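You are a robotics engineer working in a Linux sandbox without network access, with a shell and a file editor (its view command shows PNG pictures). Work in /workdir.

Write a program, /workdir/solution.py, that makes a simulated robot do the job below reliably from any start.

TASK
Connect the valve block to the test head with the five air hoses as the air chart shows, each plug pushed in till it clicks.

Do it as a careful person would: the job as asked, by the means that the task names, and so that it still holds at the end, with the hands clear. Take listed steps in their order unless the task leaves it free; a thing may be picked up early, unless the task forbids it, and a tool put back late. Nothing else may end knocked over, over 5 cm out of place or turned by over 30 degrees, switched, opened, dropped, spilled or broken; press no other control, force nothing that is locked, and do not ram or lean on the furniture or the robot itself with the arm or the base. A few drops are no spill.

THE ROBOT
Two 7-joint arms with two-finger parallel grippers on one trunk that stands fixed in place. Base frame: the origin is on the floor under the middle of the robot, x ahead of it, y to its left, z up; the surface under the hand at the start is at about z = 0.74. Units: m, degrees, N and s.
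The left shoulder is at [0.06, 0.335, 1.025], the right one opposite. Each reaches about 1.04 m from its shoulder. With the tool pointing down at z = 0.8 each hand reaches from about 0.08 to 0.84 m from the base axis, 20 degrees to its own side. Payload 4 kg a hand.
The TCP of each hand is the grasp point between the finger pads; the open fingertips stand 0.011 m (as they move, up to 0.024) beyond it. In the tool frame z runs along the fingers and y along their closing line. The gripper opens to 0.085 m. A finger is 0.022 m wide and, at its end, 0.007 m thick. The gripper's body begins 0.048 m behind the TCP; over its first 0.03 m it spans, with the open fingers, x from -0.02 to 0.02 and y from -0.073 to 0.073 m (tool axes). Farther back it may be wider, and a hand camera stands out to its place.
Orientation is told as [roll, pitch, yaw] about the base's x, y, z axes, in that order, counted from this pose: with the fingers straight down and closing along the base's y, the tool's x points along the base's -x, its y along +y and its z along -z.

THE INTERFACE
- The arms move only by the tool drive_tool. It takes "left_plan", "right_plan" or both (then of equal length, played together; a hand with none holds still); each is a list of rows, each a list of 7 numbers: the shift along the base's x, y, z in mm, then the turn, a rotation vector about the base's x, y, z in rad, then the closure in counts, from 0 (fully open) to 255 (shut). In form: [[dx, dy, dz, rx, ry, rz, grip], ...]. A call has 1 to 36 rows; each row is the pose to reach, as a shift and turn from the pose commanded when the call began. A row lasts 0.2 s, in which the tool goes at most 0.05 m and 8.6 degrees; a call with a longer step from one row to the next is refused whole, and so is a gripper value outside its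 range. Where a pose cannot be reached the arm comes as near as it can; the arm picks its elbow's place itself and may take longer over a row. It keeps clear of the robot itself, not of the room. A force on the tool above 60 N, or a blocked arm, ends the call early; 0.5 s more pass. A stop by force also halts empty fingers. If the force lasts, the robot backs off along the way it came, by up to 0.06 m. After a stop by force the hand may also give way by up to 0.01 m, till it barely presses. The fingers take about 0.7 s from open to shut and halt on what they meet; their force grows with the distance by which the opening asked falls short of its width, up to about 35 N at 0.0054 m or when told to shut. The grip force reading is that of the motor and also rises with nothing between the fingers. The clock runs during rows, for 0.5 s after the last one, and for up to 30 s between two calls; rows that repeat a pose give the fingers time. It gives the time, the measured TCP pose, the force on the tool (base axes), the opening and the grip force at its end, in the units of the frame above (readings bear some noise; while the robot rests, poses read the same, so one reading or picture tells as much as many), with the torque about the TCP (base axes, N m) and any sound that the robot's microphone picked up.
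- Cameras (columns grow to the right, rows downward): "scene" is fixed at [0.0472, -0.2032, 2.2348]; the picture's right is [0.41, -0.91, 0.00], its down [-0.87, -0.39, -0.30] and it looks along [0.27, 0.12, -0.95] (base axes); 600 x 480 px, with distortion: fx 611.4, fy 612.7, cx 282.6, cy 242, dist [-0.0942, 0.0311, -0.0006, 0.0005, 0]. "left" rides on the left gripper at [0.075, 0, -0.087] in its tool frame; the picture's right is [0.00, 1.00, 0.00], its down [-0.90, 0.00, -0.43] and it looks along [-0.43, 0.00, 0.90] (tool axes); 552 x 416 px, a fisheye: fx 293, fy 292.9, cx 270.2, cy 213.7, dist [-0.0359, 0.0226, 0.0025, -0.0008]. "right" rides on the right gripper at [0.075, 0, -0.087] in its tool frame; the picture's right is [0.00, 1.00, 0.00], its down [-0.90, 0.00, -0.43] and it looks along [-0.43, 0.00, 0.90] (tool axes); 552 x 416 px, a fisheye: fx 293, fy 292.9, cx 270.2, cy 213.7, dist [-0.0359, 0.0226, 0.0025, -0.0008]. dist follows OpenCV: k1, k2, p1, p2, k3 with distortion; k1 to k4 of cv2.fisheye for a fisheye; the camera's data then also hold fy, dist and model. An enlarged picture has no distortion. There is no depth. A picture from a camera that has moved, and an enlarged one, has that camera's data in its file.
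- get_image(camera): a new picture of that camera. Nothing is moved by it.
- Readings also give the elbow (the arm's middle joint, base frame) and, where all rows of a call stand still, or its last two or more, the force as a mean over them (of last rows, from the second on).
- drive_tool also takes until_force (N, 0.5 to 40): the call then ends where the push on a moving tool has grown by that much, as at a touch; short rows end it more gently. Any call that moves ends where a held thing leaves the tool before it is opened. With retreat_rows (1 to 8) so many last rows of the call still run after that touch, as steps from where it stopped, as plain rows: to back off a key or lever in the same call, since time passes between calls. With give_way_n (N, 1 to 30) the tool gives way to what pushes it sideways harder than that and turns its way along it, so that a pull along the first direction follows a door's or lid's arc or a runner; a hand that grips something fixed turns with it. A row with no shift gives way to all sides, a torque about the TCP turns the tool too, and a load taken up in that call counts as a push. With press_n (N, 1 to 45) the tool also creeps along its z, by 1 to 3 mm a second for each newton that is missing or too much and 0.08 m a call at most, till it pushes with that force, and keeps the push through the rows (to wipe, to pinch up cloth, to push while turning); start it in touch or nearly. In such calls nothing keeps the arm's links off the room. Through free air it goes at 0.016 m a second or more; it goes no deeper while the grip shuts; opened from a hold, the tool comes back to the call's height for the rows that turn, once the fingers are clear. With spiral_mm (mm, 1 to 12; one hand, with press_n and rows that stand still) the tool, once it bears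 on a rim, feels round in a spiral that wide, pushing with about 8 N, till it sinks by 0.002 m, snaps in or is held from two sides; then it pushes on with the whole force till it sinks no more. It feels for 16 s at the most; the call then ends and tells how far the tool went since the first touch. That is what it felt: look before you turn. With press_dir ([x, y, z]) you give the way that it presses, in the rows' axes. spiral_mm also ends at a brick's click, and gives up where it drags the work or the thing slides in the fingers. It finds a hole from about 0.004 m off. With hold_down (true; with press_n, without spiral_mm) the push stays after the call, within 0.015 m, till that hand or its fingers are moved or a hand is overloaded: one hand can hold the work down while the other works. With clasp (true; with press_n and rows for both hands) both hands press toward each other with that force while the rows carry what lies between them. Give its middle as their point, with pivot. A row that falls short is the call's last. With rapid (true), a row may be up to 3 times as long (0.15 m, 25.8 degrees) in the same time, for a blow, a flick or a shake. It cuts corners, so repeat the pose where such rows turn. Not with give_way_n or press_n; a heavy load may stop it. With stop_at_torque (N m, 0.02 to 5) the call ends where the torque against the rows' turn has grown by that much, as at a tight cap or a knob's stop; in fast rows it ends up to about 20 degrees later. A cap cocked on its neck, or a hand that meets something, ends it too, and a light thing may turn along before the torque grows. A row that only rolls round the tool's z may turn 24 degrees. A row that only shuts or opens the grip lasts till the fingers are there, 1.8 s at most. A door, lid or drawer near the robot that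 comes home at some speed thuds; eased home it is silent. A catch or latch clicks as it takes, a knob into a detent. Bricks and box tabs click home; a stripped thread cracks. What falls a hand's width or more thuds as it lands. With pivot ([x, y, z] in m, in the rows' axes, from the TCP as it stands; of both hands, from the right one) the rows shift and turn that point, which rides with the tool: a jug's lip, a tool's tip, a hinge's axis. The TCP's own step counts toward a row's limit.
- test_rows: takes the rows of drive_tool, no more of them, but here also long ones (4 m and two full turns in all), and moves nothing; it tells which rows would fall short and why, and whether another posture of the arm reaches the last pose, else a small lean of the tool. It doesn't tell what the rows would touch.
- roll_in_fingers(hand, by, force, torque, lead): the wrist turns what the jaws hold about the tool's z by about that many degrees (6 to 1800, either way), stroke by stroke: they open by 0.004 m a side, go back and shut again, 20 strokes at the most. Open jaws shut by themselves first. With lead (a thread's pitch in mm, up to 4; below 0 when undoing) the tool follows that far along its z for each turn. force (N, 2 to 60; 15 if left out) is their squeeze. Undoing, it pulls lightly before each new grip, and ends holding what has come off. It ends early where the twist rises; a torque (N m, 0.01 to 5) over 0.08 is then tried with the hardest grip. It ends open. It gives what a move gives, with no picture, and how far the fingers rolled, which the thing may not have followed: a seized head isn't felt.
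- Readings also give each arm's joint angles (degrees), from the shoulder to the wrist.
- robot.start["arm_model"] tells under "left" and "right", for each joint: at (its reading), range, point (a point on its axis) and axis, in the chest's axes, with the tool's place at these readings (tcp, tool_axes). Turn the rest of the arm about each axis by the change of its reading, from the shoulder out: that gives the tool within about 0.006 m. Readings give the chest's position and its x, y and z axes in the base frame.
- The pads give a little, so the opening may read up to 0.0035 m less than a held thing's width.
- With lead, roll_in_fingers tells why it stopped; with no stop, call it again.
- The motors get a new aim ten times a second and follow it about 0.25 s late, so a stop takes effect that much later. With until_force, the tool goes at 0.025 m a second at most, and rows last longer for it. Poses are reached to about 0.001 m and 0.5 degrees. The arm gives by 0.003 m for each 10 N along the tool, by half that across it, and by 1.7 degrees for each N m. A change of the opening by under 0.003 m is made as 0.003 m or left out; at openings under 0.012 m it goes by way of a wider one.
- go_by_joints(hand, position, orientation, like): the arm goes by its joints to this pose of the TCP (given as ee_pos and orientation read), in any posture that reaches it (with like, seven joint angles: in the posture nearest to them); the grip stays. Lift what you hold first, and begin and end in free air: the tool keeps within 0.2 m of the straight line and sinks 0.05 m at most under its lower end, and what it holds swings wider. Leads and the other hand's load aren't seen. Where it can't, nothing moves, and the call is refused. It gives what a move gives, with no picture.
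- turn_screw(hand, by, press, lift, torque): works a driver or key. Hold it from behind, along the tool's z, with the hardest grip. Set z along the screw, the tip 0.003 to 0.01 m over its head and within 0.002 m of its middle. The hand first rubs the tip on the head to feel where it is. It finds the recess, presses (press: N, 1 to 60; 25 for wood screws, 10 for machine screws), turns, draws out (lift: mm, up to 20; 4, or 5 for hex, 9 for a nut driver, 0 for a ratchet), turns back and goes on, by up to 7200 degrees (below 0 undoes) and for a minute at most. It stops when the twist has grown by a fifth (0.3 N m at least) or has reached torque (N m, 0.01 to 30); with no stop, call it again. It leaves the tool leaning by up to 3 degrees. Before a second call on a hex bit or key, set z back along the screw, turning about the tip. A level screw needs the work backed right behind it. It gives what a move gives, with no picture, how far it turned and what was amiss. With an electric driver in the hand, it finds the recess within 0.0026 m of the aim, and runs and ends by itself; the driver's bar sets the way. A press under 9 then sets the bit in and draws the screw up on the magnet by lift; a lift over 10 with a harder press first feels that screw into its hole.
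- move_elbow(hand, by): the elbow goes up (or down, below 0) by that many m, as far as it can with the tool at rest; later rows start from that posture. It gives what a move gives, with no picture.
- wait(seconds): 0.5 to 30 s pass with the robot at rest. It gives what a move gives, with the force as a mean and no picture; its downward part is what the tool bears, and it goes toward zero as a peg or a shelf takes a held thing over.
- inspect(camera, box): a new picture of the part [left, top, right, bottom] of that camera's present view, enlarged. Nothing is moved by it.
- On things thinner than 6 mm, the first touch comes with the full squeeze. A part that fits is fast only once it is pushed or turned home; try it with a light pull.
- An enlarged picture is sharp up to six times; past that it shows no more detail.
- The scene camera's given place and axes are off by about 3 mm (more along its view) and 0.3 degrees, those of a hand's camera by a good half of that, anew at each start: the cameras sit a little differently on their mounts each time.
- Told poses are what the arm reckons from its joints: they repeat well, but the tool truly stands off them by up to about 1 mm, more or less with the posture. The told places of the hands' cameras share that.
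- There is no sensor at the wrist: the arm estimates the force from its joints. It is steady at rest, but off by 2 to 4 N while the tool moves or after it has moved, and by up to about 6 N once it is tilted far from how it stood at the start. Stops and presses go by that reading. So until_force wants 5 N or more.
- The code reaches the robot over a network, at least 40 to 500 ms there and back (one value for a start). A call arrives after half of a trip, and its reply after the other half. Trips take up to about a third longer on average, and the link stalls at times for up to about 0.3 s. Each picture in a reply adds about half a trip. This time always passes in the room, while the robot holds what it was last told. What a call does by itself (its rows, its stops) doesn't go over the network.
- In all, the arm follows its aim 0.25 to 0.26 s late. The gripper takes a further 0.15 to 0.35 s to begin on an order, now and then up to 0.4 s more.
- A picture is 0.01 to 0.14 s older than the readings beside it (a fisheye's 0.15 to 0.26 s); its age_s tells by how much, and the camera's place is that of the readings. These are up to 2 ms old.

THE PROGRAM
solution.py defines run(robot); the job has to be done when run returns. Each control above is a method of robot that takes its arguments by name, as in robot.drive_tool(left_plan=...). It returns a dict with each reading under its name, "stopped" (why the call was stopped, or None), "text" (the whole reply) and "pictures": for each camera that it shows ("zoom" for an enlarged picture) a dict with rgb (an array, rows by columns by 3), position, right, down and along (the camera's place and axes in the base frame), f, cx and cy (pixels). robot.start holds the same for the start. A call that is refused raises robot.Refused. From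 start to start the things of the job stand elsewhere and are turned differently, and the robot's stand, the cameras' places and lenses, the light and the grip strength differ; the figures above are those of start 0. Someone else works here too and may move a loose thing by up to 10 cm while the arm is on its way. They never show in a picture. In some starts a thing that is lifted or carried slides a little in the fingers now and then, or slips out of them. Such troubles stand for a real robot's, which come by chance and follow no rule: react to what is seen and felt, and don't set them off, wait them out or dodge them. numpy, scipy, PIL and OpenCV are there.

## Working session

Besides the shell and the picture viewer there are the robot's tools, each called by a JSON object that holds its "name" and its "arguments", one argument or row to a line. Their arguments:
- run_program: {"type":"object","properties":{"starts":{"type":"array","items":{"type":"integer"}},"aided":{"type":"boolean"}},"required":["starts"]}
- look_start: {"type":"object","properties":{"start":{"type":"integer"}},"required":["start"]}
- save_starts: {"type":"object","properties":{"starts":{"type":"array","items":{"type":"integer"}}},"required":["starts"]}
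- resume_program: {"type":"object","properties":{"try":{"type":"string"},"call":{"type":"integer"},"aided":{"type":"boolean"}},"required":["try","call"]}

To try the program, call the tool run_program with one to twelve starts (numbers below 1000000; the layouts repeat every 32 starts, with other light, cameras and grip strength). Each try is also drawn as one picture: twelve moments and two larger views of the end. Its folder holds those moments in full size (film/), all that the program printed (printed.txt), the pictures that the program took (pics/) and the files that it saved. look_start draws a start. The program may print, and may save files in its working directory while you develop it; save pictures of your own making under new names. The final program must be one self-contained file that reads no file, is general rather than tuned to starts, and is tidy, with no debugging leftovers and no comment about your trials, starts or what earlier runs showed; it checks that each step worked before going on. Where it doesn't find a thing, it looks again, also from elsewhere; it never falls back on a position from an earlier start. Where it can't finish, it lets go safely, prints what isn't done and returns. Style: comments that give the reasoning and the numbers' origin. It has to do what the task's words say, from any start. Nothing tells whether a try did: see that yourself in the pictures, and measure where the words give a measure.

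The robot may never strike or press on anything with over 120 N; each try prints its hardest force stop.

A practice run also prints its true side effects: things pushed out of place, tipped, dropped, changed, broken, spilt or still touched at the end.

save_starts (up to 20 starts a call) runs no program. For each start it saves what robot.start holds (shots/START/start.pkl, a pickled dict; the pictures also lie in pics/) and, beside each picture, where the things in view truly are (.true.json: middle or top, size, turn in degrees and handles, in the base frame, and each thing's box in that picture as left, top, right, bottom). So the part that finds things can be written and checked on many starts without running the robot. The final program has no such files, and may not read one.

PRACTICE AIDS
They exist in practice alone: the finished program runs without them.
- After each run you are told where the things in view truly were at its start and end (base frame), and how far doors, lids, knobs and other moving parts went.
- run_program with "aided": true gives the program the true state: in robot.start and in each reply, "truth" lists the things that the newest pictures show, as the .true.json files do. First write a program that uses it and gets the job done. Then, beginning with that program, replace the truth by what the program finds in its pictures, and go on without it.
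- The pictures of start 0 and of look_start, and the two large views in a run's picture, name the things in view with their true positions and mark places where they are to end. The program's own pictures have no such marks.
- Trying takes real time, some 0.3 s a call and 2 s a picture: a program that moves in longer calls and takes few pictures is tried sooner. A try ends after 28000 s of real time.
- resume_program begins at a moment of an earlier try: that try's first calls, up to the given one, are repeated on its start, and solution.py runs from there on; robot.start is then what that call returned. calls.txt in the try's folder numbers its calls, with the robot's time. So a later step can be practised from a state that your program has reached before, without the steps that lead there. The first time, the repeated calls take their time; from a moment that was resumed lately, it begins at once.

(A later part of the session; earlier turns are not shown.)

```bash
cd /workdir && cat src/20_ports.py src/25_chart.py src/30_map.py
```

```text
# ======================================================================== ports

class Row:
    """Five ports side by side; index 0 is the leftmost. 'inward' is the way a plug goes in."""

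    def __init__(self, middle, yaw):
        self.middle, self.yaw = np.array(middle, float), float(yaw)
        self.inward = heading(yaw)
        self.leftward = heading(yaw + np.pi / 2)
        self.ports = self.middle + np.outer(2 - np.arange(5), self.leftward) * PORT_PITCH
        self.boxes = []                                 # the fixture's bulk, once its kind is known

    def local(self, points):
        """Points as (inward, leftward, up) from the middle port's mouth."""
        return (np.asarray(points) - self.middle) @ np.array([self.inward, self.leftward, UP]).T


def brassiness(rgb):
    """About 0.6 on brass (and yellow), 0 or less on grey and blue."""
    return (np.minimum(rgb[..., 0], 1.25 * rgb[..., 1]) - rgb[..., 2]) / (rgb.max(-1) + 20)


def find_rows(view):
    """Rough rows of five brass couplers in a wide picture, as (score, Row), best first."""
    step = 0.003
    x, y = np.meshgrid(np.arange(0.35, 0.9, step), np.arange(-0.6, 0.6, step), indexing="ij")
    # Seen from above and in front, a coupler's blob lies about 8 mm behind its mouth.
    points = np.stack([x + 0.008, y, np.full_like(x, BENCH_Z + PORT_HEIGHT)], -1)
    brass = cv2.blur(view.sample(points, np.maximum(brassiness(view.rgb), 0)), (3, 5))
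    best, best_yaw = np.zeros_like(brass), np.zeros_like(brass)
    for yaw in np.radians(np.arange(-20, 21, 2.5)):
        def shifted(k):
            return ndimage.shift(brass, k * PORT_PITCH / step * heading(yaw + np.pi / 2)[:2], order=1)
        # All five teeth of the comb must be brass and the gaps between them not.
        score = np.min([shifted(k) for k in range(-2, 3)], 0) - np.mean([shifted(k + 0.5) for k in range(-2, 2)], 0)
        best_yaw[score > best] = yaw
        best = np.maximum(best, score)
    peaks = np.argwhere((best == ndimage.maximum_filter(best, 41)) & (best > 0.08))
    found = [(best[i, j], Row([x[i, j], y[i, j], BENCH_Z + PORT_HEIGHT], best_yaw[i, j])) for i, j in peaks]
    return sorted(found, key=lambda f: -f[0])


def find_bores(view):
    """Pixel centres of the bores in an enlarged picture: dark ellipses ringed by brass."""
    rgb = cv2.GaussianBlur(view.rgb, (0, 0), 0.8)
    brass = brassiness(rgb) > 0.25
    solid = ndimage.binary_fill_holes(brass)
    labels, _ = ndimage.label(solid & ~brass)
    bores = []
    for number, box in enumerate(ndimage.find_objects(labels), 1):
        # The bore's inner wall may shine like brass, so take the hull of its steel lip.
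        hull = cv2.convexHull(np.argwhere(labels[box] == number)[:, ::-1].astype(np.int32))
        moments = cv2.moments(hull)
        if moments["m00"] < 40:
            continue
        inside = cv2.fillConvexPoly(np.zeros(labels[box].shape, np.uint8), hull, 1) > 0
        middle = np.array([moments["m10"], moments["m01"]]) / moments["m00"] + [box[1].start, box[0].start]
        if np.percentile(rgb[box][inside].mean(-1), 40) < 0.6 * np.median(rgb[brass].mean(-1)):
            bores.append(middle)
    return np.array(bores).reshape(-1, 2)


def fit_row(row, views):
    """The row that fits the bores seen in close views; None if they don't form one."""
    seen = [(view, bores) for view in views for bores in [find_bores(view)] if len(bores) >= 3]
    if len(seen) < 2:
        return None

    def misses(p):
        ports = Row(p[:3], p[3]).ports
        gaps = [view.project(ports)[:, None] - bores for view, bores in seen]
        return np.concatenate([g[np.arange(5), np.linalg.norm(g, axis=2).argmin(1)] for g in gaps])

    p = np.r_[row.middle, row.yaw]
    for softness in (10.0, 1.0):
        p = optimize.least_squares(lambda q: misses(q).ravel(), p, loss="cauchy", f_scale=softness,
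                                   x_scale=[0.001, 0.001, 0.001, 0.01]).x
    hit = (np.linalg.norm(misses(p), axis=1) < 2.5).reshape(-1, 5)
    return Row(p[:3], p[3]) if hit.any(0).all() and (hit.sum(1) >= 3).sum() >= 2 else None


# ======================================================================== the chart

def hue_and_chroma(rgb, floor):
    a = rgb[..., 0] - 0.5 * (rgb[..., 1] + rgb[..., 2])
    b = 0.866 * (rgb[..., 1] - rgb[..., 2])
    return np.degrees(np.arctan2(b, a)), np.hypot(a, b) / (rgb.max(-1) + floor)


def hue_gap(hue, colour):
    return abs((hue - HUES[colour] + 180) % 360 - 180)


def find_bars(view):
    """The pixels of the chart's red, yellow and green bars: long patches on a bright sheet."""
    hue, chroma = hue_and_chroma(view.rgb, 15)
    grey = view.rgb.mean(-1)
    bars = []
    for colour in ("red", "yellow", "green"):
        labels, _ = ndimage.label((chroma > 0.35) & (hue_gap(hue, colour) < 25))
        best, best_score = None, 0.0
        for number in np.flatnonzero(np.bincount(labels.ravel())[1:] > 150) + 1:
            patch = (labels == number).astype(np.uint8)
            rim = cv2.dilate(patch, np.ones((11, 11))) > cv2.dilate(patch, np.ones((7, 7)))
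            score = patch.sum() * ramp(np.median(grey[rim]) / np.percentile(grey, 97), 0.8, 0.9)
            if score > best_score:
                best, best_score = np.argwhere(patch)[:, ::-1], score
        bars.append(best)
    return None if any(bar is None for bar in bars) else bars


def lettering(patch):
    """The writing in a label's picture, cut to its extent and scaled to a common size."""
    ink = abs(patch - np.median(np.r_[patch[0], patch[-1], patch[:, 0], patch[:, -1]]))
    labels, _ = ndimage.label(ink > 0.5 * np.percentile(ink, 98))
    # Letters fill a good part of the height; the label's frame is either flat or fills it all.
    letters = [number for number, box in enumerate(ndimage.find_objects(labels), 1)
               if 0.2 < (box[0].stop - box[0].start) / len(ink) < 0.99]
    rows, columns = np.nonzero(np.isin(labels, letters))
    if len(rows) < 20:
        return np.zeros(48 * 16)
    ink = cv2.resize(ink[rows.min():rows.max() + 1, columns.min():columns.max() + 1], (48, 16),
                     interpolation=cv2.INTER_AREA)
    ink = cv2.GaussianBlur(ink, (0, 0), 1.0).ravel()
    return unit(ink - ink.mean())


def port_labels(row, view):
    """The lettering on the fixture's face, 11 to 32 mm above each port."""
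    up, left = np.meshgrid(np.arange(0.032, 0.011, -0.0003), np.arange(0.0178, -0.0178, -0.0003), indexing="ij")
    face = COUPLER_LENGTH * row.inward + left[..., None] * row.leftward + up[..., None] * UP
    return np.array([lettering(view.sample(port + face).mean(-1)) for port in row.ports])


def read_chart(view, labels):
    """{colour: {hand: port index}} from an enlarged picture of the chart, or None.

    Each line of the chart is a label, a bar in the hose's colour and a second label. The bars'
    ends give the sheet's perspective; the labels are then matched with those at the ports.
    """
    bars = find_bars(view)
    if bars is None:
        return None
    ends = []
    for pixels in bars:
        middle = pixels.mean(0)
        direction = np.linalg.svd(pixels - middle, full_matrices=False)[2][0]
        along = (pixels - middle) @ direction
        pair = middle + np.outer(np.percentile(along, [0.5, 99.5]), direction)
        ends.append(pair[np.argsort(-view.rays(pair)[:, 1])])           # left end first
    ends.sort(key=lambda pair: -view.rays(pair.mean(0))[2])             # top bar first
    # Sheet coordinates: a bar is 200 long, the lines lie 40 apart, the labels adjoin the bars.
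    columns = [np.arange(-52, -5, 0.5), np.arange(204, 294, 0.5)]
    best, best_match = None, 0.0
    for top, bottom in [(a, b) for a in range(3) for b in range(a + 2, 5)]:
        corners = np.float32([[0, 40 * top], [200, 40 * top], [0, 40 * bottom], [200, 40 * bottom]])
        warp = cv2.getPerspectiveTransform(corners, np.float32([*ends[0], *ends[-1]]))

        def cut(xs, line, half):
            grid = np.stack(np.meshgrid(xs, 40 * line + np.arange(-half, half, 0.5)), -1)
            pixels = cv2.perspectiveTransform(grid, warp).astype(np.float32)
            return cv2.remap(view.rgb, pixels[..., 0], pixels[..., 1], cv2.INTER_LINEAR)

        paints = np.array([np.median(cut(np.arange(20.0, 180), line, 2), (0, 1)) for line in range(5)])
        colours = [min(HUES, key=lambda c: hue_gap(hue, c)) if chroma > 0.3 else "white"
                   for hue, chroma in zip(*hue_and_chroma(paints, 15))]
        if set(colours) != set(COLOURS):
            continue
        written = [np.array([lettering(cut(xs, line, 14.5).mean(-1)) for line in range(5)]) for xs in columns]
        for hands in (HANDS, HANDS[::-1]):
            likeness = [column @ labels[hand].T for column, hand in zip(written, hands)]
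            ports = [table.argmax(1) for table in likeness]
            match = min(table.max(1).min() for table in likeness)
            if match > max(best_match, 0.75) and all(len(set(p)) == 5 for p in ports):
                best_match = match
                best = {colour: {hand: int(p[line]) for hand, p in zip(hands, ports)}
                        for line, colour in enumerate(colours)}
    return best


# ======================================================================== the hoses on the bench

def colour_maps(rgb, bench):
    """For each hose colour, how surely (0 to 1) each pixel has it, given the bench's colour."""
    rgb = rgb / bench
    hue, chroma = hue_and_chroma(rgb, 0.12)             # hoses 0.5 to 0.8, the bench below 0.1
    # The limits lie about half way between bench and hose, so that blur doesn't widen a hose.
    limits = {"red": 0.42, "yellow": 0.38, "green": 0.28, "blue": 0.35}
    maps = {name: ramp(chroma, 0.6 * half, 1.4 * half) * ramp(hue_gap(hue, name), 32, 18)
            for name, half in limits.items()}
    maps["white"] = ramp(rgb.min(-1), 1.08, 1.3) * ramp(chroma, 0.3, 0.2)
    return {name: m.astype(np.float32) for name, m in maps.items()}


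def bench_colour(rgb, usable, window):
    """The bare bench's colour at each pixel: medians over a window wider than hoses and plugs."""
    typical = np.median(rgb[usable], 0)
    level = np.where(usable, (rgb / typical).mean(-1), 1.0)
    shrink = max(1, window // 15)
    small = np.clip(128 * level[::shrink, ::shrink], 0, 255).astype(np.uint8)
    smooth = cv2.GaussianBlur(cv2.medianBlur(small, 15).astype(np.float32), (0, 0), 1) / 128
    # Shadows must not make the lit bench beside them look white.
    return np.maximum(cv2.resize(smooth, level.shape[::-1]), 0.9)[..., None] * typical


def arc_lengths(curve):
    return np.r_[0, np.cumsum(np.linalg.norm(np.diff(curve, axis=0), axis=1))]


def hanging_height(ahead):
    """How much higher than a lying hose a connected one is, this far ahead of the ports (below 0)."""
    return np.interp(-ahead, [0.04, 0.24], [PORT_HEIGHT - 0.006, 0.0])


class Plug:
    """A plug's place: the point on its axis where it is gripped, and where its tip points."""

    def __init__(self, point, yaw, pitch=0.0, score=1.0):
        self.point, self.yaw, self.pitch, self.score = np.array(point, float), float(yaw), float(pitch), score
        self.axis = heading(yaw, pitch)

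    def at(self, from_tip):
        return self.point + np.multiply.outer(GRIP_AT - np.asarray(from_tip), self.axis)


class Hose:
    """A hose on the map: its curve, and at each end of that the loose plug or None."""

    def __init__(self, colour, curve, plugs):
        self.colour, self.curve, self.plugs = colour, curve, plugs


class BenchMap:
    """The bench from above, put together from the hand cameras' wide pictures."""

    STEP = 0.0015

    def __init__(self, views, rows, bench_z, seated, connected):
        self.z = bench_z + 0.006                        # between a hose's top and a plug's axis
        self.middle = np.mean([row.middle for row in rows.values()], 0)
        self.origin = self.middle[:2] - [0.39, 0.63]
        cells = np.indices((int(0.51 / self.STEP), int(1.26 / self.STEP))).transpose(1, 2, 0)
        self.points = self.place(cells)
        self.maps = {name: np.zeros(cells.shape[:2], np.float32) for name in COLOURS}
        self.clutter = np.zeros(cells.shape[:2], bool)
        nearest = np.full(cells.shape[:2], np.inf)
        ahead = self.points[..., 0] - self.middle[0]
        # Connected hoses slope down from the ports, so they are mapped on such a slope as well.
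        slope = self.points + hanging_height(ahead)[..., None] * UP
        self.hanging = np.zeros(cells.shape[:2], bool)
        for view in views:
            free = self.clear_sight(view, rows, bench_z, seated)
            usable = view.sample(self.points, free) > 0.99
            rgb = view.sample(self.points)
            bench = bench_colour(rgb, usable & (ahead > -0.3), int(0.06 / self.STEP))
            maps = colour_maps(rgb, bench)
            # Wide patches that aren't bench (the chart, the bin) are no hoses.
            odd = (sum(maps.values()) > 0.4) | ((rgb / np.median(bench, (0, 1))).mean(-1) > 1.35)
            disc = cv2.getStructuringElement(cv2.MORPH_ELLIPSE, (21, 21))
            wide = cv2.morphologyEx((odd & usable & (ahead > 0)).astype(np.uint8), cv2.MORPH_OPEN, disc)
            wide = cv2.dilate(wide, disc) > 0
            distance = np.linalg.norm(self.points - view.position, axis=-1)
            better = usable & (distance < nearest)
            nearest[better] = distance[better]
            self.clutter[better] = wide[better]
            for name in COLOURS:
                self.maps[name][better] = (maps[name] * ~wide)[better]
            raised = colour_maps(view.sample(slope), bench)
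            hanging = sum(raised[name] for name in connected) * (view.sample(slope, free) > 0.99) > 0.5
            self.hanging[better] = (hanging & (abs(slope[..., 1] - self.middle[1]) < 0.28) & (abs(ahead + 0.15) < 0.13))[better]
        self.seen = np.isfinite(nearest)

    def place(self, cells):
        flat = self.origin + np.asarray(cells) * self.STEP
        return np.concatenate([flat, np.full_like(flat[..., :1], self.z)], -1)

    def cell(self, points):
        cells = np.rint((np.asarray(points)[..., :2] - self.origin) / self.STEP).astype(int)
        return tuple(np.moveaxis(np.clip(cells, 0, np.array(self.clutter.shape) - 1), -1, 0))

    def clear_sight(self, view, rows, bench_z, seated):
        """The pixels that aren't taken by the open fingers, the fixtures or seated plugs."""
        height, width = view.rgb.shape[:2]
        v, u = np.indices((height, width))
        free = (np.hypot(u - view.centre[0], v - view.centre[1]) < 280) & (v > 1) & (u > 1) & (u < width - 2)
        aside, below = abs(u - view.centre[0]), v - view.centre[1]
        free &= (below < 24) | ((aside < 72) & (below < 125)) | (aside > 145 + 1.3 * (below - 24))
        free = free.astype(np.uint8)
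        low, high = PORT_HEIGHT - COUPLER_RADIUS, PORT_HEIGHT + COUPLER_RADIUS
        for hand, row in rows.items():
            boxes = [(0.0, near, far, half, 0.0, top) for near, far, half, top in row.boxes]
            boxes += [((2 - port) * PORT_PITCH, -0.036 if (hand, port) in seated else 0.0, COUPLER_LENGTH,
                       COUPLER_RADIUS, low, high) for port in range(5)]
            for aside, near, far, half, foot, top in boxes:
                corners = [row.middle + a * row.inward + b * row.leftward + (bench_z + c - row.middle[2]) * UP
                           for a in (near - 0.002, far) for b in aside + np.linspace(-half, half, 7)
                           for c in (foot, top)]
                cv2.fillConvexPoly(free, cv2.convexHull(np.rint(view.project(corners)).astype(np.int32)), 0)
        return free.astype(np.float32)

    def others(self, colour):
        return np.max([m for name, m in self.maps.items() if name != colour], 0)

    def plug_candidates(self, colour):
        """Places where this colour has a sleeve's shape: a wide end on a thin line."""
        own = self.maps[colour]
        others = np.max([m for name, m in self.maps.items() if name not in (colour, "white")], 0)
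        # A sleeve fills more of a 14 mm square than a hose does; try only the fullest places.
        mass = cv2.blur(own, (9, 9))
        cells = np.argwhere((mass > 0.4) & (mass > 0.8 * ndimage.maximum_filter(mass, 13)))
        cells = cells[np.argsort(-mass[tuple(cells.T)])[:1500]]
        points, yaws = self.place(cells), np.radians(np.arange(0, 360, 7.5))

        def mean(image, start, end, inner, outer, sides=(-1, 1)):
            along, across = np.meshgrid(GRIP_AT - np.arange(start, end, 0.003), np.outer(sides, [inner, outer]))
            shifts = np.multiply.outer(np.exp(1j * yaws), (along + 1j * across).ravel())
            return image[self.cell(points[:, None, None, :2] + np.stack([shifts.real, shifts.imag], -1))].mean(-1)

        score = (np.minimum(*[mean(own, HEX_END + 0.002, SLEEVE_END, 0.004, 0.006, [side]) for side in (-1, 1)])
                 - 0.6 * mean(own, HEX_END, PLUG_END, 0.011, 0.014)
                 - 0.6 * mean(own, PLUG_END + 0.002, PLUG_END + 0.016, 0.0055, 0.008)
                 + 0.4 * mean(np.maximum(own, 0.5 * others), PLUG_END, PLUG_END + 0.025, 0.0, 0.001) - 0.4)
        # Ahead of the sleeve the colour ends; but steel may shine white.
        if colour == "white":
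            score -= 0.5 * mean(own, 0.0, NIPPLE_END, 0.0045, 0.007) + 0.3 * mean(own, -0.012, -0.002, 0.0, 0.002)
        else:
            score -= 0.5 * mean(own, 0.007, HEX_END - 0.002, 0.002, 0.006)
        plugs = []
        for i in np.argsort(-score.max(1, initial=-1)):
            if score[i].max() < 0.15 or len(plugs) == 5:
                break
            if all(np.linalg.norm((points[i] - plug.point)[:2]) > 0.018 for plug in plugs):
                plugs.append(Plug(points[i] + 0.002 * UP, yaws[score[i].argmax()], score=score[i].max()))
        return plugs

    def trace(self, colour, port=None):
        """The hose of this colour with those of its loose plugs that show; None if it isn't seen.

        It is the cheapest path over its own colour from plug to plug. Other hoses and unseen
        cells may hide it, so they cost less than bare bench. If one end sits in a port, the curve
        ends there.
        """
        own = self.maps[colour]
        support = np.maximum(cv2.GaussianBlur(own, (0, 0), 1.0), 0.3 * np.maximum(self.others(colour), ~self.seen))
        cost = 1 / (0.02 + support[::2, ::2] ** 2)
        index = np.arange(cost.size).reshape(cost.shape)
        pairs = [(index[:, 1:], index[:, :-1], 1.0), (index[1:], index[:-1], 1.0),
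                 (index[1:, 1:], index[:-1, :-1], 1.414), (index[1:, :-1], index[:-1, 1:], 1.414)]
        a, b = (np.concatenate([pair[k].ravel() for pair in pairs]) for k in (0, 1))
        length = np.concatenate([np.full(pair[0].size, pair[2]) for pair in pairs])
        graph = sparse.csr_matrix((length * (cost.flat[a] + cost.flat[b]) / 2, (a, b)), (cost.size,) * 2)

        def node(point):
            return index[tuple(c // 2 for c in self.cell(point))]

        def curve_to(end, before):
            nodes = [end]
            while before[nodes[-1]] >= 0:
                nodes.append(before[nodes[-1]])
            curve = self.place(2 * np.column_stack(np.unravel_index(nodes[::-1], cost.shape)))
            return np.vstack([curve[:1], ndimage.gaussian_filter1d(curve, 2, axis=0, mode="nearest")[1:-1], curve[-1:]])

        def leaves(plug, curve):
            return ramp(-unit(curve[min(8, len(curve) - 1)] - curve[0]) @ plug.axis, 0.0, 0.7)

        def far_ends(costs):
            """Some places on the colour, the farthest that it leads to first."""
            reached = np.flatnonzero((costs < 700) & (own[::2, ::2].ravel() > 0.6))
            return reached[np.argsort(-costs[reached])][::max(1, len(reached) // 12)]

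        def paths_from(start):
            return csgraph.dijkstra(graph, False, start, True, limit=1500)

        plugs = self.plug_candidates(colour)
        starts = [(node(plug.at(PLUG_END)), plug, plugs[k + 1:]) for k, plug in enumerate(plugs)]
        if port is not None:
            # Seen from the robot's side, the raised hose behind a seated plug lies over this cell.
            starts = [(node(port - [0.02, 0, 0]), None, plugs)]
        elif not plugs or plugs[0].score < 0.6:
            parts, _ = ndimage.label(own[::2, ::2] > 0.6, np.ones((3, 3)))
            if parts.any():
                inside = np.flatnonzero(parts == 1 + np.bincount(parts.ravel())[1:].argmax())[0]
                starts.append((far_ends(paths_from(inside)[0])[0], None, []))
        best, best_score = None, 0.0
        for start, plug, partners in starts:
            costs, before = paths_from(start)
            for end, other in [(node(p.at(PLUG_END)), p) for p in partners] + [(e, None) for e in far_ends(costs)]:
                curve = curve_to(end, before)
                if len(curve) < 15:
                    continue
                excess = abs(arc_lengths(curve)[-1] - HOSE_LENGTH)
                gaps = np.mean(support[self.cell(curve)] < 0.2) * len(curve) * 2 * self.STEP
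                score = 0.5 - (10 if port is None else 4) * gaps + (plug.score * leaves(plug, curve) if plug else 0)
                if other is None:
                    score -= excess
                else:
                    score += other.score * leaves(other, curve[::-1]) - 10 * max(excess - (0.025 if plug else 0.06), 0)
                if score > best_score:
                    best, best_score = Hose(colour, curve, [plug, other]), score
        return best if best is None or port is None else Hose(colour, best.curve[::-1], best.plugs[::-1])

    def lies_under(self, lower, upper):
        """Whether the first hose's colour gives way to the second's where their curves meet."""
        def with_plugs(hose):
            return np.vstack([hose.curve] + [p.at(np.arange(HEX_END, PLUG_END, 0.003)) for p in hose.plugs if p])

        a, b = with_plugs(lower), with_plugs(upper)
        gaps = np.linalg.norm(a[:, None, :2] - b[:, :2], axis=-1)
        if gaps.min() > 0.0035:
            return False
        hidden = 1 - self.maps[lower.colour][self.cell(a[gaps.min(1) < 0.008])]
        whole = 1 - self.maps[upper.colour][self.cell(b[gaps.min(0) < 0.008])]
        return hidden.sum() > whole.sum() + 0.5
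```

```bash
cd /workdir && cat t26.py t19.py; cat dev/rec.py; cat dev/log.py; ls runs; cat src/50_arms.py
```

```text
exec(open('dev/replay.py').read())
ims=[]
for a in sys.argv[1:]:
    d,i,c=a.split(':'); i=int(i); P=Past('runs/'+d); v=P.view(i); hand=P.L[i][1]['camera']
    P.job.arms.reading=P.L[i-1][2]; pose=P.job.arms.pose(hand); hold=Plug([0,0,-0.0175],0)
    guess=Plug(pose.position + pose.rotation.apply(hold.point), pose.angles[0], hold.pitch - pose.angles[1])
    f=fit_held_plug(v,c,guess); print(a,1000*pose.rotation.inv().apply(f.at(0.023)-pose.position),np.degrees(f.pitch+pose.angles[1]),f.score)
    rgb = cv2.GaussianBlur(v.rgb, (0, 0), 1.2) / v.balance; m=colour_maps(rgb, np.median(rgb[:len(rgb) // 6], (0, 1)))[c]
    im=v.rgb[...,::-1].astype(np.uint8).copy()
    for s,r in ((PLUG_END,TAPER_RADIUS),(SLEEVE_END,SLEEVE_RADIUS),(CHAMFER,NIPPLE_RADIUS)):
        t=np.linspace(0,6.28,16); q=v.project(plug_points(np.r_[f.point,f.yaw,f.pitch],np.c_[0*t+s,r*np.cos(t),r*np.sin(t)]))
        for p in q: cv2.circle(im,tuple(map(int,p)),2,(255,0,255),-1)
    ims.append(np.vstack([cv2.resize(im,(400,400)),cv2.resize(np.repeat((255*m).astype(np.uint8)[...,None],3,2),(400,400))]))
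cv2.imwrite('view/m.png',np.hstack(ims))
import sys,time; sys.path.insert(0,'dev')
from holds import *
S=samples(sorted(glob.glob('runs/018*')+glob.glob('runs/019*')))
E=[]
for s in S:
    v=view_of(s); pose=Pose(s['pos'],*s['ang']); hold=Plug([0,0,-0.0178],0)
    guess=Plug(pose.position + pose.rotation.apply(hold.point), pose.angles[0], hold.pitch - pose.angles[1])
    t=time.time(); f=fit_held_plug(v,s['colour'],guess); t=time.time()-t
    pt=pose.rotation.inv().apply(f.point-pose.position); pitch=f.pitch+pose.angles[1]
    tip=pt+GRIP_AT*heading(0,pitch)-(s['point']+GRIP_AT*heading(0,s['pitch']))
    e=np.r_[1000*(pt-s['point']),np.degrees(pitch-s['pitch']),1000*tip[2],f.score]; E.append(e)
    if abs(e[3])>2 or f.score<0.25: print(s['d'][5:],s['i'],s['colour'],s['hand'],'true',(1000*s['point']).round(1),'%.0f'%np.degrees(s['pitch']),'err',e.round(2),'%.2f'%t)
E=np.array(E); print('mean',E.mean(0),'sd',E.std(0),'max',abs(E).max(0),t)
for c in COLOURS: k=[s['colour']==c for s in S]; print(c,E[k].mean(0).round(1),E[k].std(0).round(1))


# ---------------- development only ----------------
import pickle as _pk, time as _time, traceback as _tb
class Recorder:
    def __init__(s, robot):
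        s._r = robot; s.start = robot.start; s.Refused = robot.Refused; s.tag = ''
        s._f = open('log.pkl', 'wb'); s._put('start', {}, robot.start); s.n = 0
    def _put(s, name, kw, rep):
        rep = dict(rep)
        if rep.get('pictures'):
            rep['pictures'] = {k: {**p, 'rgb': cv2.imencode('.png', np.ascontiguousarray(p['rgb']))[1]} for k, p in rep['pictures'].items()}
        _pk.dump((name, kw, rep, s.tag), s._f); s._f.flush()
    def __getattr__(s, name):
        f = getattr(s._r, name)
        def g(**kw):
            try:
                rep = f(**kw)
            except s.Refused as e:
                s._put(name, kw, {'refused': str(e)}); raise
            s.n += 1; s._put(name, kw, rep); s.last = rep
            return rep
        return g
_run = run
def run(robot):
    np.set_printoptions(precision=4, suppress=True, linewidth=200)
    t = _time.process_time()
    _run(Recorder(robot))
    print('cpu', round(_time.process_time() - t, 1))
_ROBOT=[None]
_Rec=Recorder
class Recorder(_Rec):
    def __init__(s,robot): _Rec.__init__(s,robot); _ROBOT[0]=s
Job.MAX_ROUNDS=34
def note(*a, layout=None, shift=None):
    r=_ROBOT[0]
    txt=' '.join(np.array2string(x,precision=1) if isinstance(x,np.ndarray) else '%.3g'%x if isinstance(x,float) else 'shift %s %s g%.2f at %s yaw %.0f by %s turn %.0f o%.0f lift %.0f cost %.2f'%(x.colour,x.grip.hand,x.gain,x.grip.point[:2].round(3),np.degrees(x.grip.yaw),x.move[:2].round(3),np.degrees(x.turn),1000*x.grip.opening,1000*x.lift,x.grip.cost) if isinstance(x,Shift) else str(x) for x in a)
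    with open('notes.txt','a') as f: f.write(f'[{r.n}] {txt}\n')
    if layout is not None:
        M=layout.bench; PAL={'red':(0,0,255),'yellow':(0,220,255),'green':(0,200,0),'blue':(255,120,0),'white':(255,255,255)}
        im=np.zeros(M.seen.shape+(3,),np.float32); im[M.seen]=70; im[M.clutter]=(90,0,90)
        for c in COLOURS: im=im*(1-M.maps[c][...,None])+M.maps[c][...,None]*np.array(PAL[c])
        im=im.astype(np.uint8); im[M.hanging&(im.max(-1)<100)]=(110,110,30)
        px=lambda p:tuple(int(v) for v in M.cell(p)[::-1])
        for h in layout.hoses.values():
            im[M.cell(h.curve)]=0
            for p in h.plugs:
                if p: cv2.line(im,px(p.at(0.046)),px(p.at(-0.01)),(255,0,255),1)
        if shift:
            pts=np.array([px(layout.on_bench(z)) for z in shift.outcome]); cv2.polylines(im,[pts],False,PAL[shift.colour],1)
            for e in (0,-1): cv2.circle(im,tuple(map(int,pts[e])),6,PAL[shift.colour],1)
            cv2.arrowedLine(im,px(shift.grip.point),px(shift.grip.point+shift.move),(255,0,255),2)
        im=im[::-1,::-1][35:290,50:-50].copy(); cv2.putText(im,f'{r.n} {txt}'[:48],(5,20),0,0.6,(255,255,0),1); cv2.imwrite('map_%03d.png'%r.n,im)
        _pk.dump((layout.chains,shift and (shift.colour,flat(shift.grip.point),flat(shift.move),shift.turn,shift.grip.opening,shift.outcome)),open('chains_%03d.pkl'%r.n,'wb'))
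_print=print
def print(*a):
    if _ROBOT[0] is not None: note('PRINT',*a)
    _print(*a)

def true_hold(colour,pose):
    P=[t for t in _ROBOT[0].last.get('truth',[]) if t['name']==colour+' hose plug']
    P=sorted(P,key=lambda t:np.linalg.norm(np.array(t['centre'])-pose.position))[:1]
    return ' '.join('%s tilt %.0f yaw %s'%(np.round(1000*pose.rotation.inv().apply(np.array(t['centre'])-pose.position),1),t.get('tilt',0)-90+np.degrees(pose.angles[1]),t['yaw']) for t in P)
import pickle, cv2, numpy as np, glob
def read(run):
    out=[]
    with open(run+'/log.pkl','rb') as f:
        while True:
            try: out.append(pickle.load(f))
            except EOFError: break
    return out
def decode(rep):
    rep=dict(rep)
    if rep.get('pictures'):
        rep['pictures']={k:{**p,'rgb':cv2.imdecode(p['rgb'],-1)} for k,p in rep['pictures'].items()}
    return rep
def source():
    return ''.join(open(f).read() for f in sorted(glob.glob('/workdir/src/*.py')))
003_start0
004_start0
005_start0
006_start0
007_start0
008_start0
009_start11
010_start0
010_start13
010_start14
010_start16
010_start17
010_start18
010_start4
010_start7
011_start0
012_start0
013_start1
013_start2
013_start3
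013_start5
014_start3
014_start4
014_start5
015_start10
015_start11
015_start6
015_start7
015_start8
015_start9
016_start10
017_start0
017_start12
017_start13
017_start14
017_start15
017_start16
017_start17
017_start18
017_start19
017_start2
018_start10
018_start14
018_start7
018_start9
019_start15
019_start17
019_start18
019_start6
020_start0
020_start11
020_start12
020_start13
020_start16
020_start19
021_start34
021_start35
021_start36
021_start37
022_start37
023_start36
024_start34
025_start37
026_start36
027_start34


# ======================================================================== motion

class Pose:
    """A tool pose: TCP, yaw (rad, not wrapped), then pitch and roll in the yawed frame."""

    def __init__(self, position, yaw=0.0, pitch=0.0, roll=0.0):
        self.position = np.array(position, float)
        self.angles = np.array([yaw, pitch, roll], float)

    @property
    def rotation(self):
        return Rotation.from_euler("ZYX", self.angles)

    @property
    def axes(self):
        return self.rotation.as_matrix() @ TOOL_DOWN

    def moved(self, shift):
        return Pose(self.position + shift, *self.angles)

    def at_height(self, z):
        return self.moved((z - self.position[2]) * UP)

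    def backed(self, distance):
        """Drawn back along the fingers."""
        return self.moved(self.rotation.apply(distance * UP))

    def turned(self, angles, pivot):
        """With these changes of yaw, pitch and roll, turned about that point."""
        turn = Pose(pivot, *(self.angles + angles))
        return turn.moved((turn.rotation * self.rotation.inv()).apply(self.position - pivot))

    def toward(self, other, share):
        return Pose(self.position + share * (other.position - self.position),
                    *(self.angles + share * (other.angles - self.angles)))


class Setback(Exception):
    """A step didn't work out; the hands are freed and the bench is surveyed anew."""


class Arms:
    """Moves the hands by absolute poses and keeps the latest readings."""

    MAX_ROWS = 36

    def __init__(self, robot):
        self.robot = robot
        self.reading = robot.start
        self.grip = {hand: OPEN for hand in HANDS}
        self.clicks = 0
        self.offset, self.mount, self.balance = {}, {}, {}
        for hand in HANDS:
            picture = robot.start["pictures"][hand]
            # Camera places and TCP readings differ by a small fixed shift; work in the TCP's frame.
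            self.offset[hand] = View(picture).tcp - self.pose(hand).position
            self.mount[hand], self.balance[hand] = MOUNT, np.ones(3)

    def pose(self, hand):
        rotation = Rotation.from_euler("xyz", self.reading[hand + "_orientation"], degrees=True)
        yaw, pitch, roll = rotation.as_euler("ZYX")
        return Pose(self.reading[hand + "_ee_pos"], self.wrist_yaw(hand, yaw), pitch, roll)

    @staticmethod
    def wrist_yaw(hand, yaw):
        """The yaw as this wrist gets there: it turns 300 degrees outward, but only 30 inward."""
        return SIDE[hand] * ((SIDE[hand] * yaw + np.pi / 4) % (2 * np.pi) - np.pi / 4)

    def width(self, hand):
        return self.reading[hand + "_width"]

    def ask(self, control, **arguments):
        try:
            reply = getattr(self.robot, control)(**arguments)
        except self.robot.Refused as refusal:
            raise Setback(f"{control} was refused: {refusal}") from refusal
        self.clicks += str(reply.get("heard")).count("snap")
        return reply

    def call(self, control, **arguments):
        self.reading = self.ask(control, **arguments)
        return self.reading

    def rows(self, hand, poses):
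        """drive_tool rows for these poses, counted from where the tool is now."""
        now = self.pose(hand)
        return [[*map(float, 1000 * (p.position - now.position)),
                 *map(float, (p.rotation * now.rotation.inv()).as_rotvec()), self.grip[hand]] for p in poses]

    def move(self, paths, step=0.04, **options):
        """Takes each hand through its waypoints (as many for each); raises if it doesn't get there."""
        tracks = {hand: [self.pose(hand)] for hand in paths}
        for leg in zip(*paths.values()):
            starts = [tracks[hand][-1] for hand in paths]
            count = 1 + int(max(max(np.linalg.norm(b.position - a.position) / step,
                                    np.linalg.norm(b.angles - a.angles) / np.radians(7.5))
                                for a, b in zip(starts, leg)))
            for hand, a, b in zip(paths, starts, leg):
                tracks[hand] += [a.toward(b, k / count) for k in range(1, count + 1)]
        # The last pose is repeated so that readings and pictures show the arm at rest.
        tracks = {hand: track[1:] + track[-1:] for hand, track in tracks.items()}
        total = len(next(iter(tracks.values())))
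        self.keep_apart([tracks.get(hand, [self.pose(hand)] * total) for hand in HANDS])
        # A row's turn is a rotation vector, so a call must stay well under half a turn.
        first = 0
        while first < total:
            last = first + 1
            while last < min(total, first + self.MAX_ROWS) and all(
                    abs(track[last].angles[0] - track[first].angles[0]) < 2.5 for track in tracks.values()):
                last += 1
            plans = {hand + "_plan": self.rows(hand, track[first:last]) for hand, track in tracks.items()}
            if self.call("drive_tool", **plans, **options)["stopped"]:
                raise Setback(self.reading["stopped"])
            first = last
        for hand, track in tracks.items():
            now, goal = self.pose(hand), track[-1]
            if (np.linalg.norm(now.position - goal.position) > 0.008
                    or (now.rotation * goal.rotation.inv()).magnitude() > np.radians(4)):
                raise Setback(f"the {hand} hand fell short of {goal.position.round(3)}")

    def keep_apart(self, tracks):
        """The robot doesn't keep its two grippers off each other, so refuse what brings them together."""
        def gap(poses):
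            left, right = (p.position + p.rotation.apply(GRIPPER - FINGERTIP * UP) for p in poses)
            return np.linalg.norm(left[:, None] - right, axis=-1).min()

        allowed = min(0.04, gap([self.pose(hand) for hand in HANDS]) - 0.002)
        if any(gap(poses) < allowed for poses in zip(*tracks)):
            raise Setback("the hands would meet")

    def relax(self, hand):
        """Gives way until the hand no longer presses, so that it stands where it is told to."""
        for _ in range(4):
            force = np.array(self.reading[hand + "_force"])
            if np.linalg.norm(force) < 6:               # readings are off by up to 4 N
                break
            # Pressing level, the arm stands off its aim by about half a millimetre per newton.
            self.call("drive_tool", **{hand + "_plan": [[*(0.5 * force).tolist(), 0, 0, 0, self.grip[hand]]] * 2})

    def set_grip(self, values):
        self.grip.update(values)
        self.call("drive_tool", **{hand + "_plan": [[0, 0, 0, 0, 0, 0, value]] * 2 for hand, value in values.items()})

    def view(self, hand, picture):
        return View(picture, self.offset[hand], self.mount[hand], self.balance[hand])

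    def look(self, hand):
        return self.view(hand, self.ask("get_image", camera=hand)["pictures"][hand])

    def enlarge(self, hand, middle, half):
        """An enlarged picture round that pixel, 'half' pixels to each side if the frame allows."""
        height, width = self.robot.start["pictures"][hand]["rgb"].shape[:2]
        half = np.minimum(half, [width / 2, height / 2])
        middle = np.clip(middle, half, [width, height] - half)
        box = [int(v) for v in (*(middle - half), *(middle + half))]
        return self.view(hand, self.ask("inspect", camera=hand, box=box)["pictures"]["zoom"])

    def look_at(self, hand, point, half):
        pose = self.pose(hand)
        right, down, along = View.IN_TOOL @ pose.axes.T
        expected = dict(self.robot.start["pictures"][hand], right=right, down=down, along=along,
                        position=pose.position + pose.axes @ MOUNT + self.offset[hand])
        return self.enlarge(hand, self.view(hand, expected).project(point), half)
```

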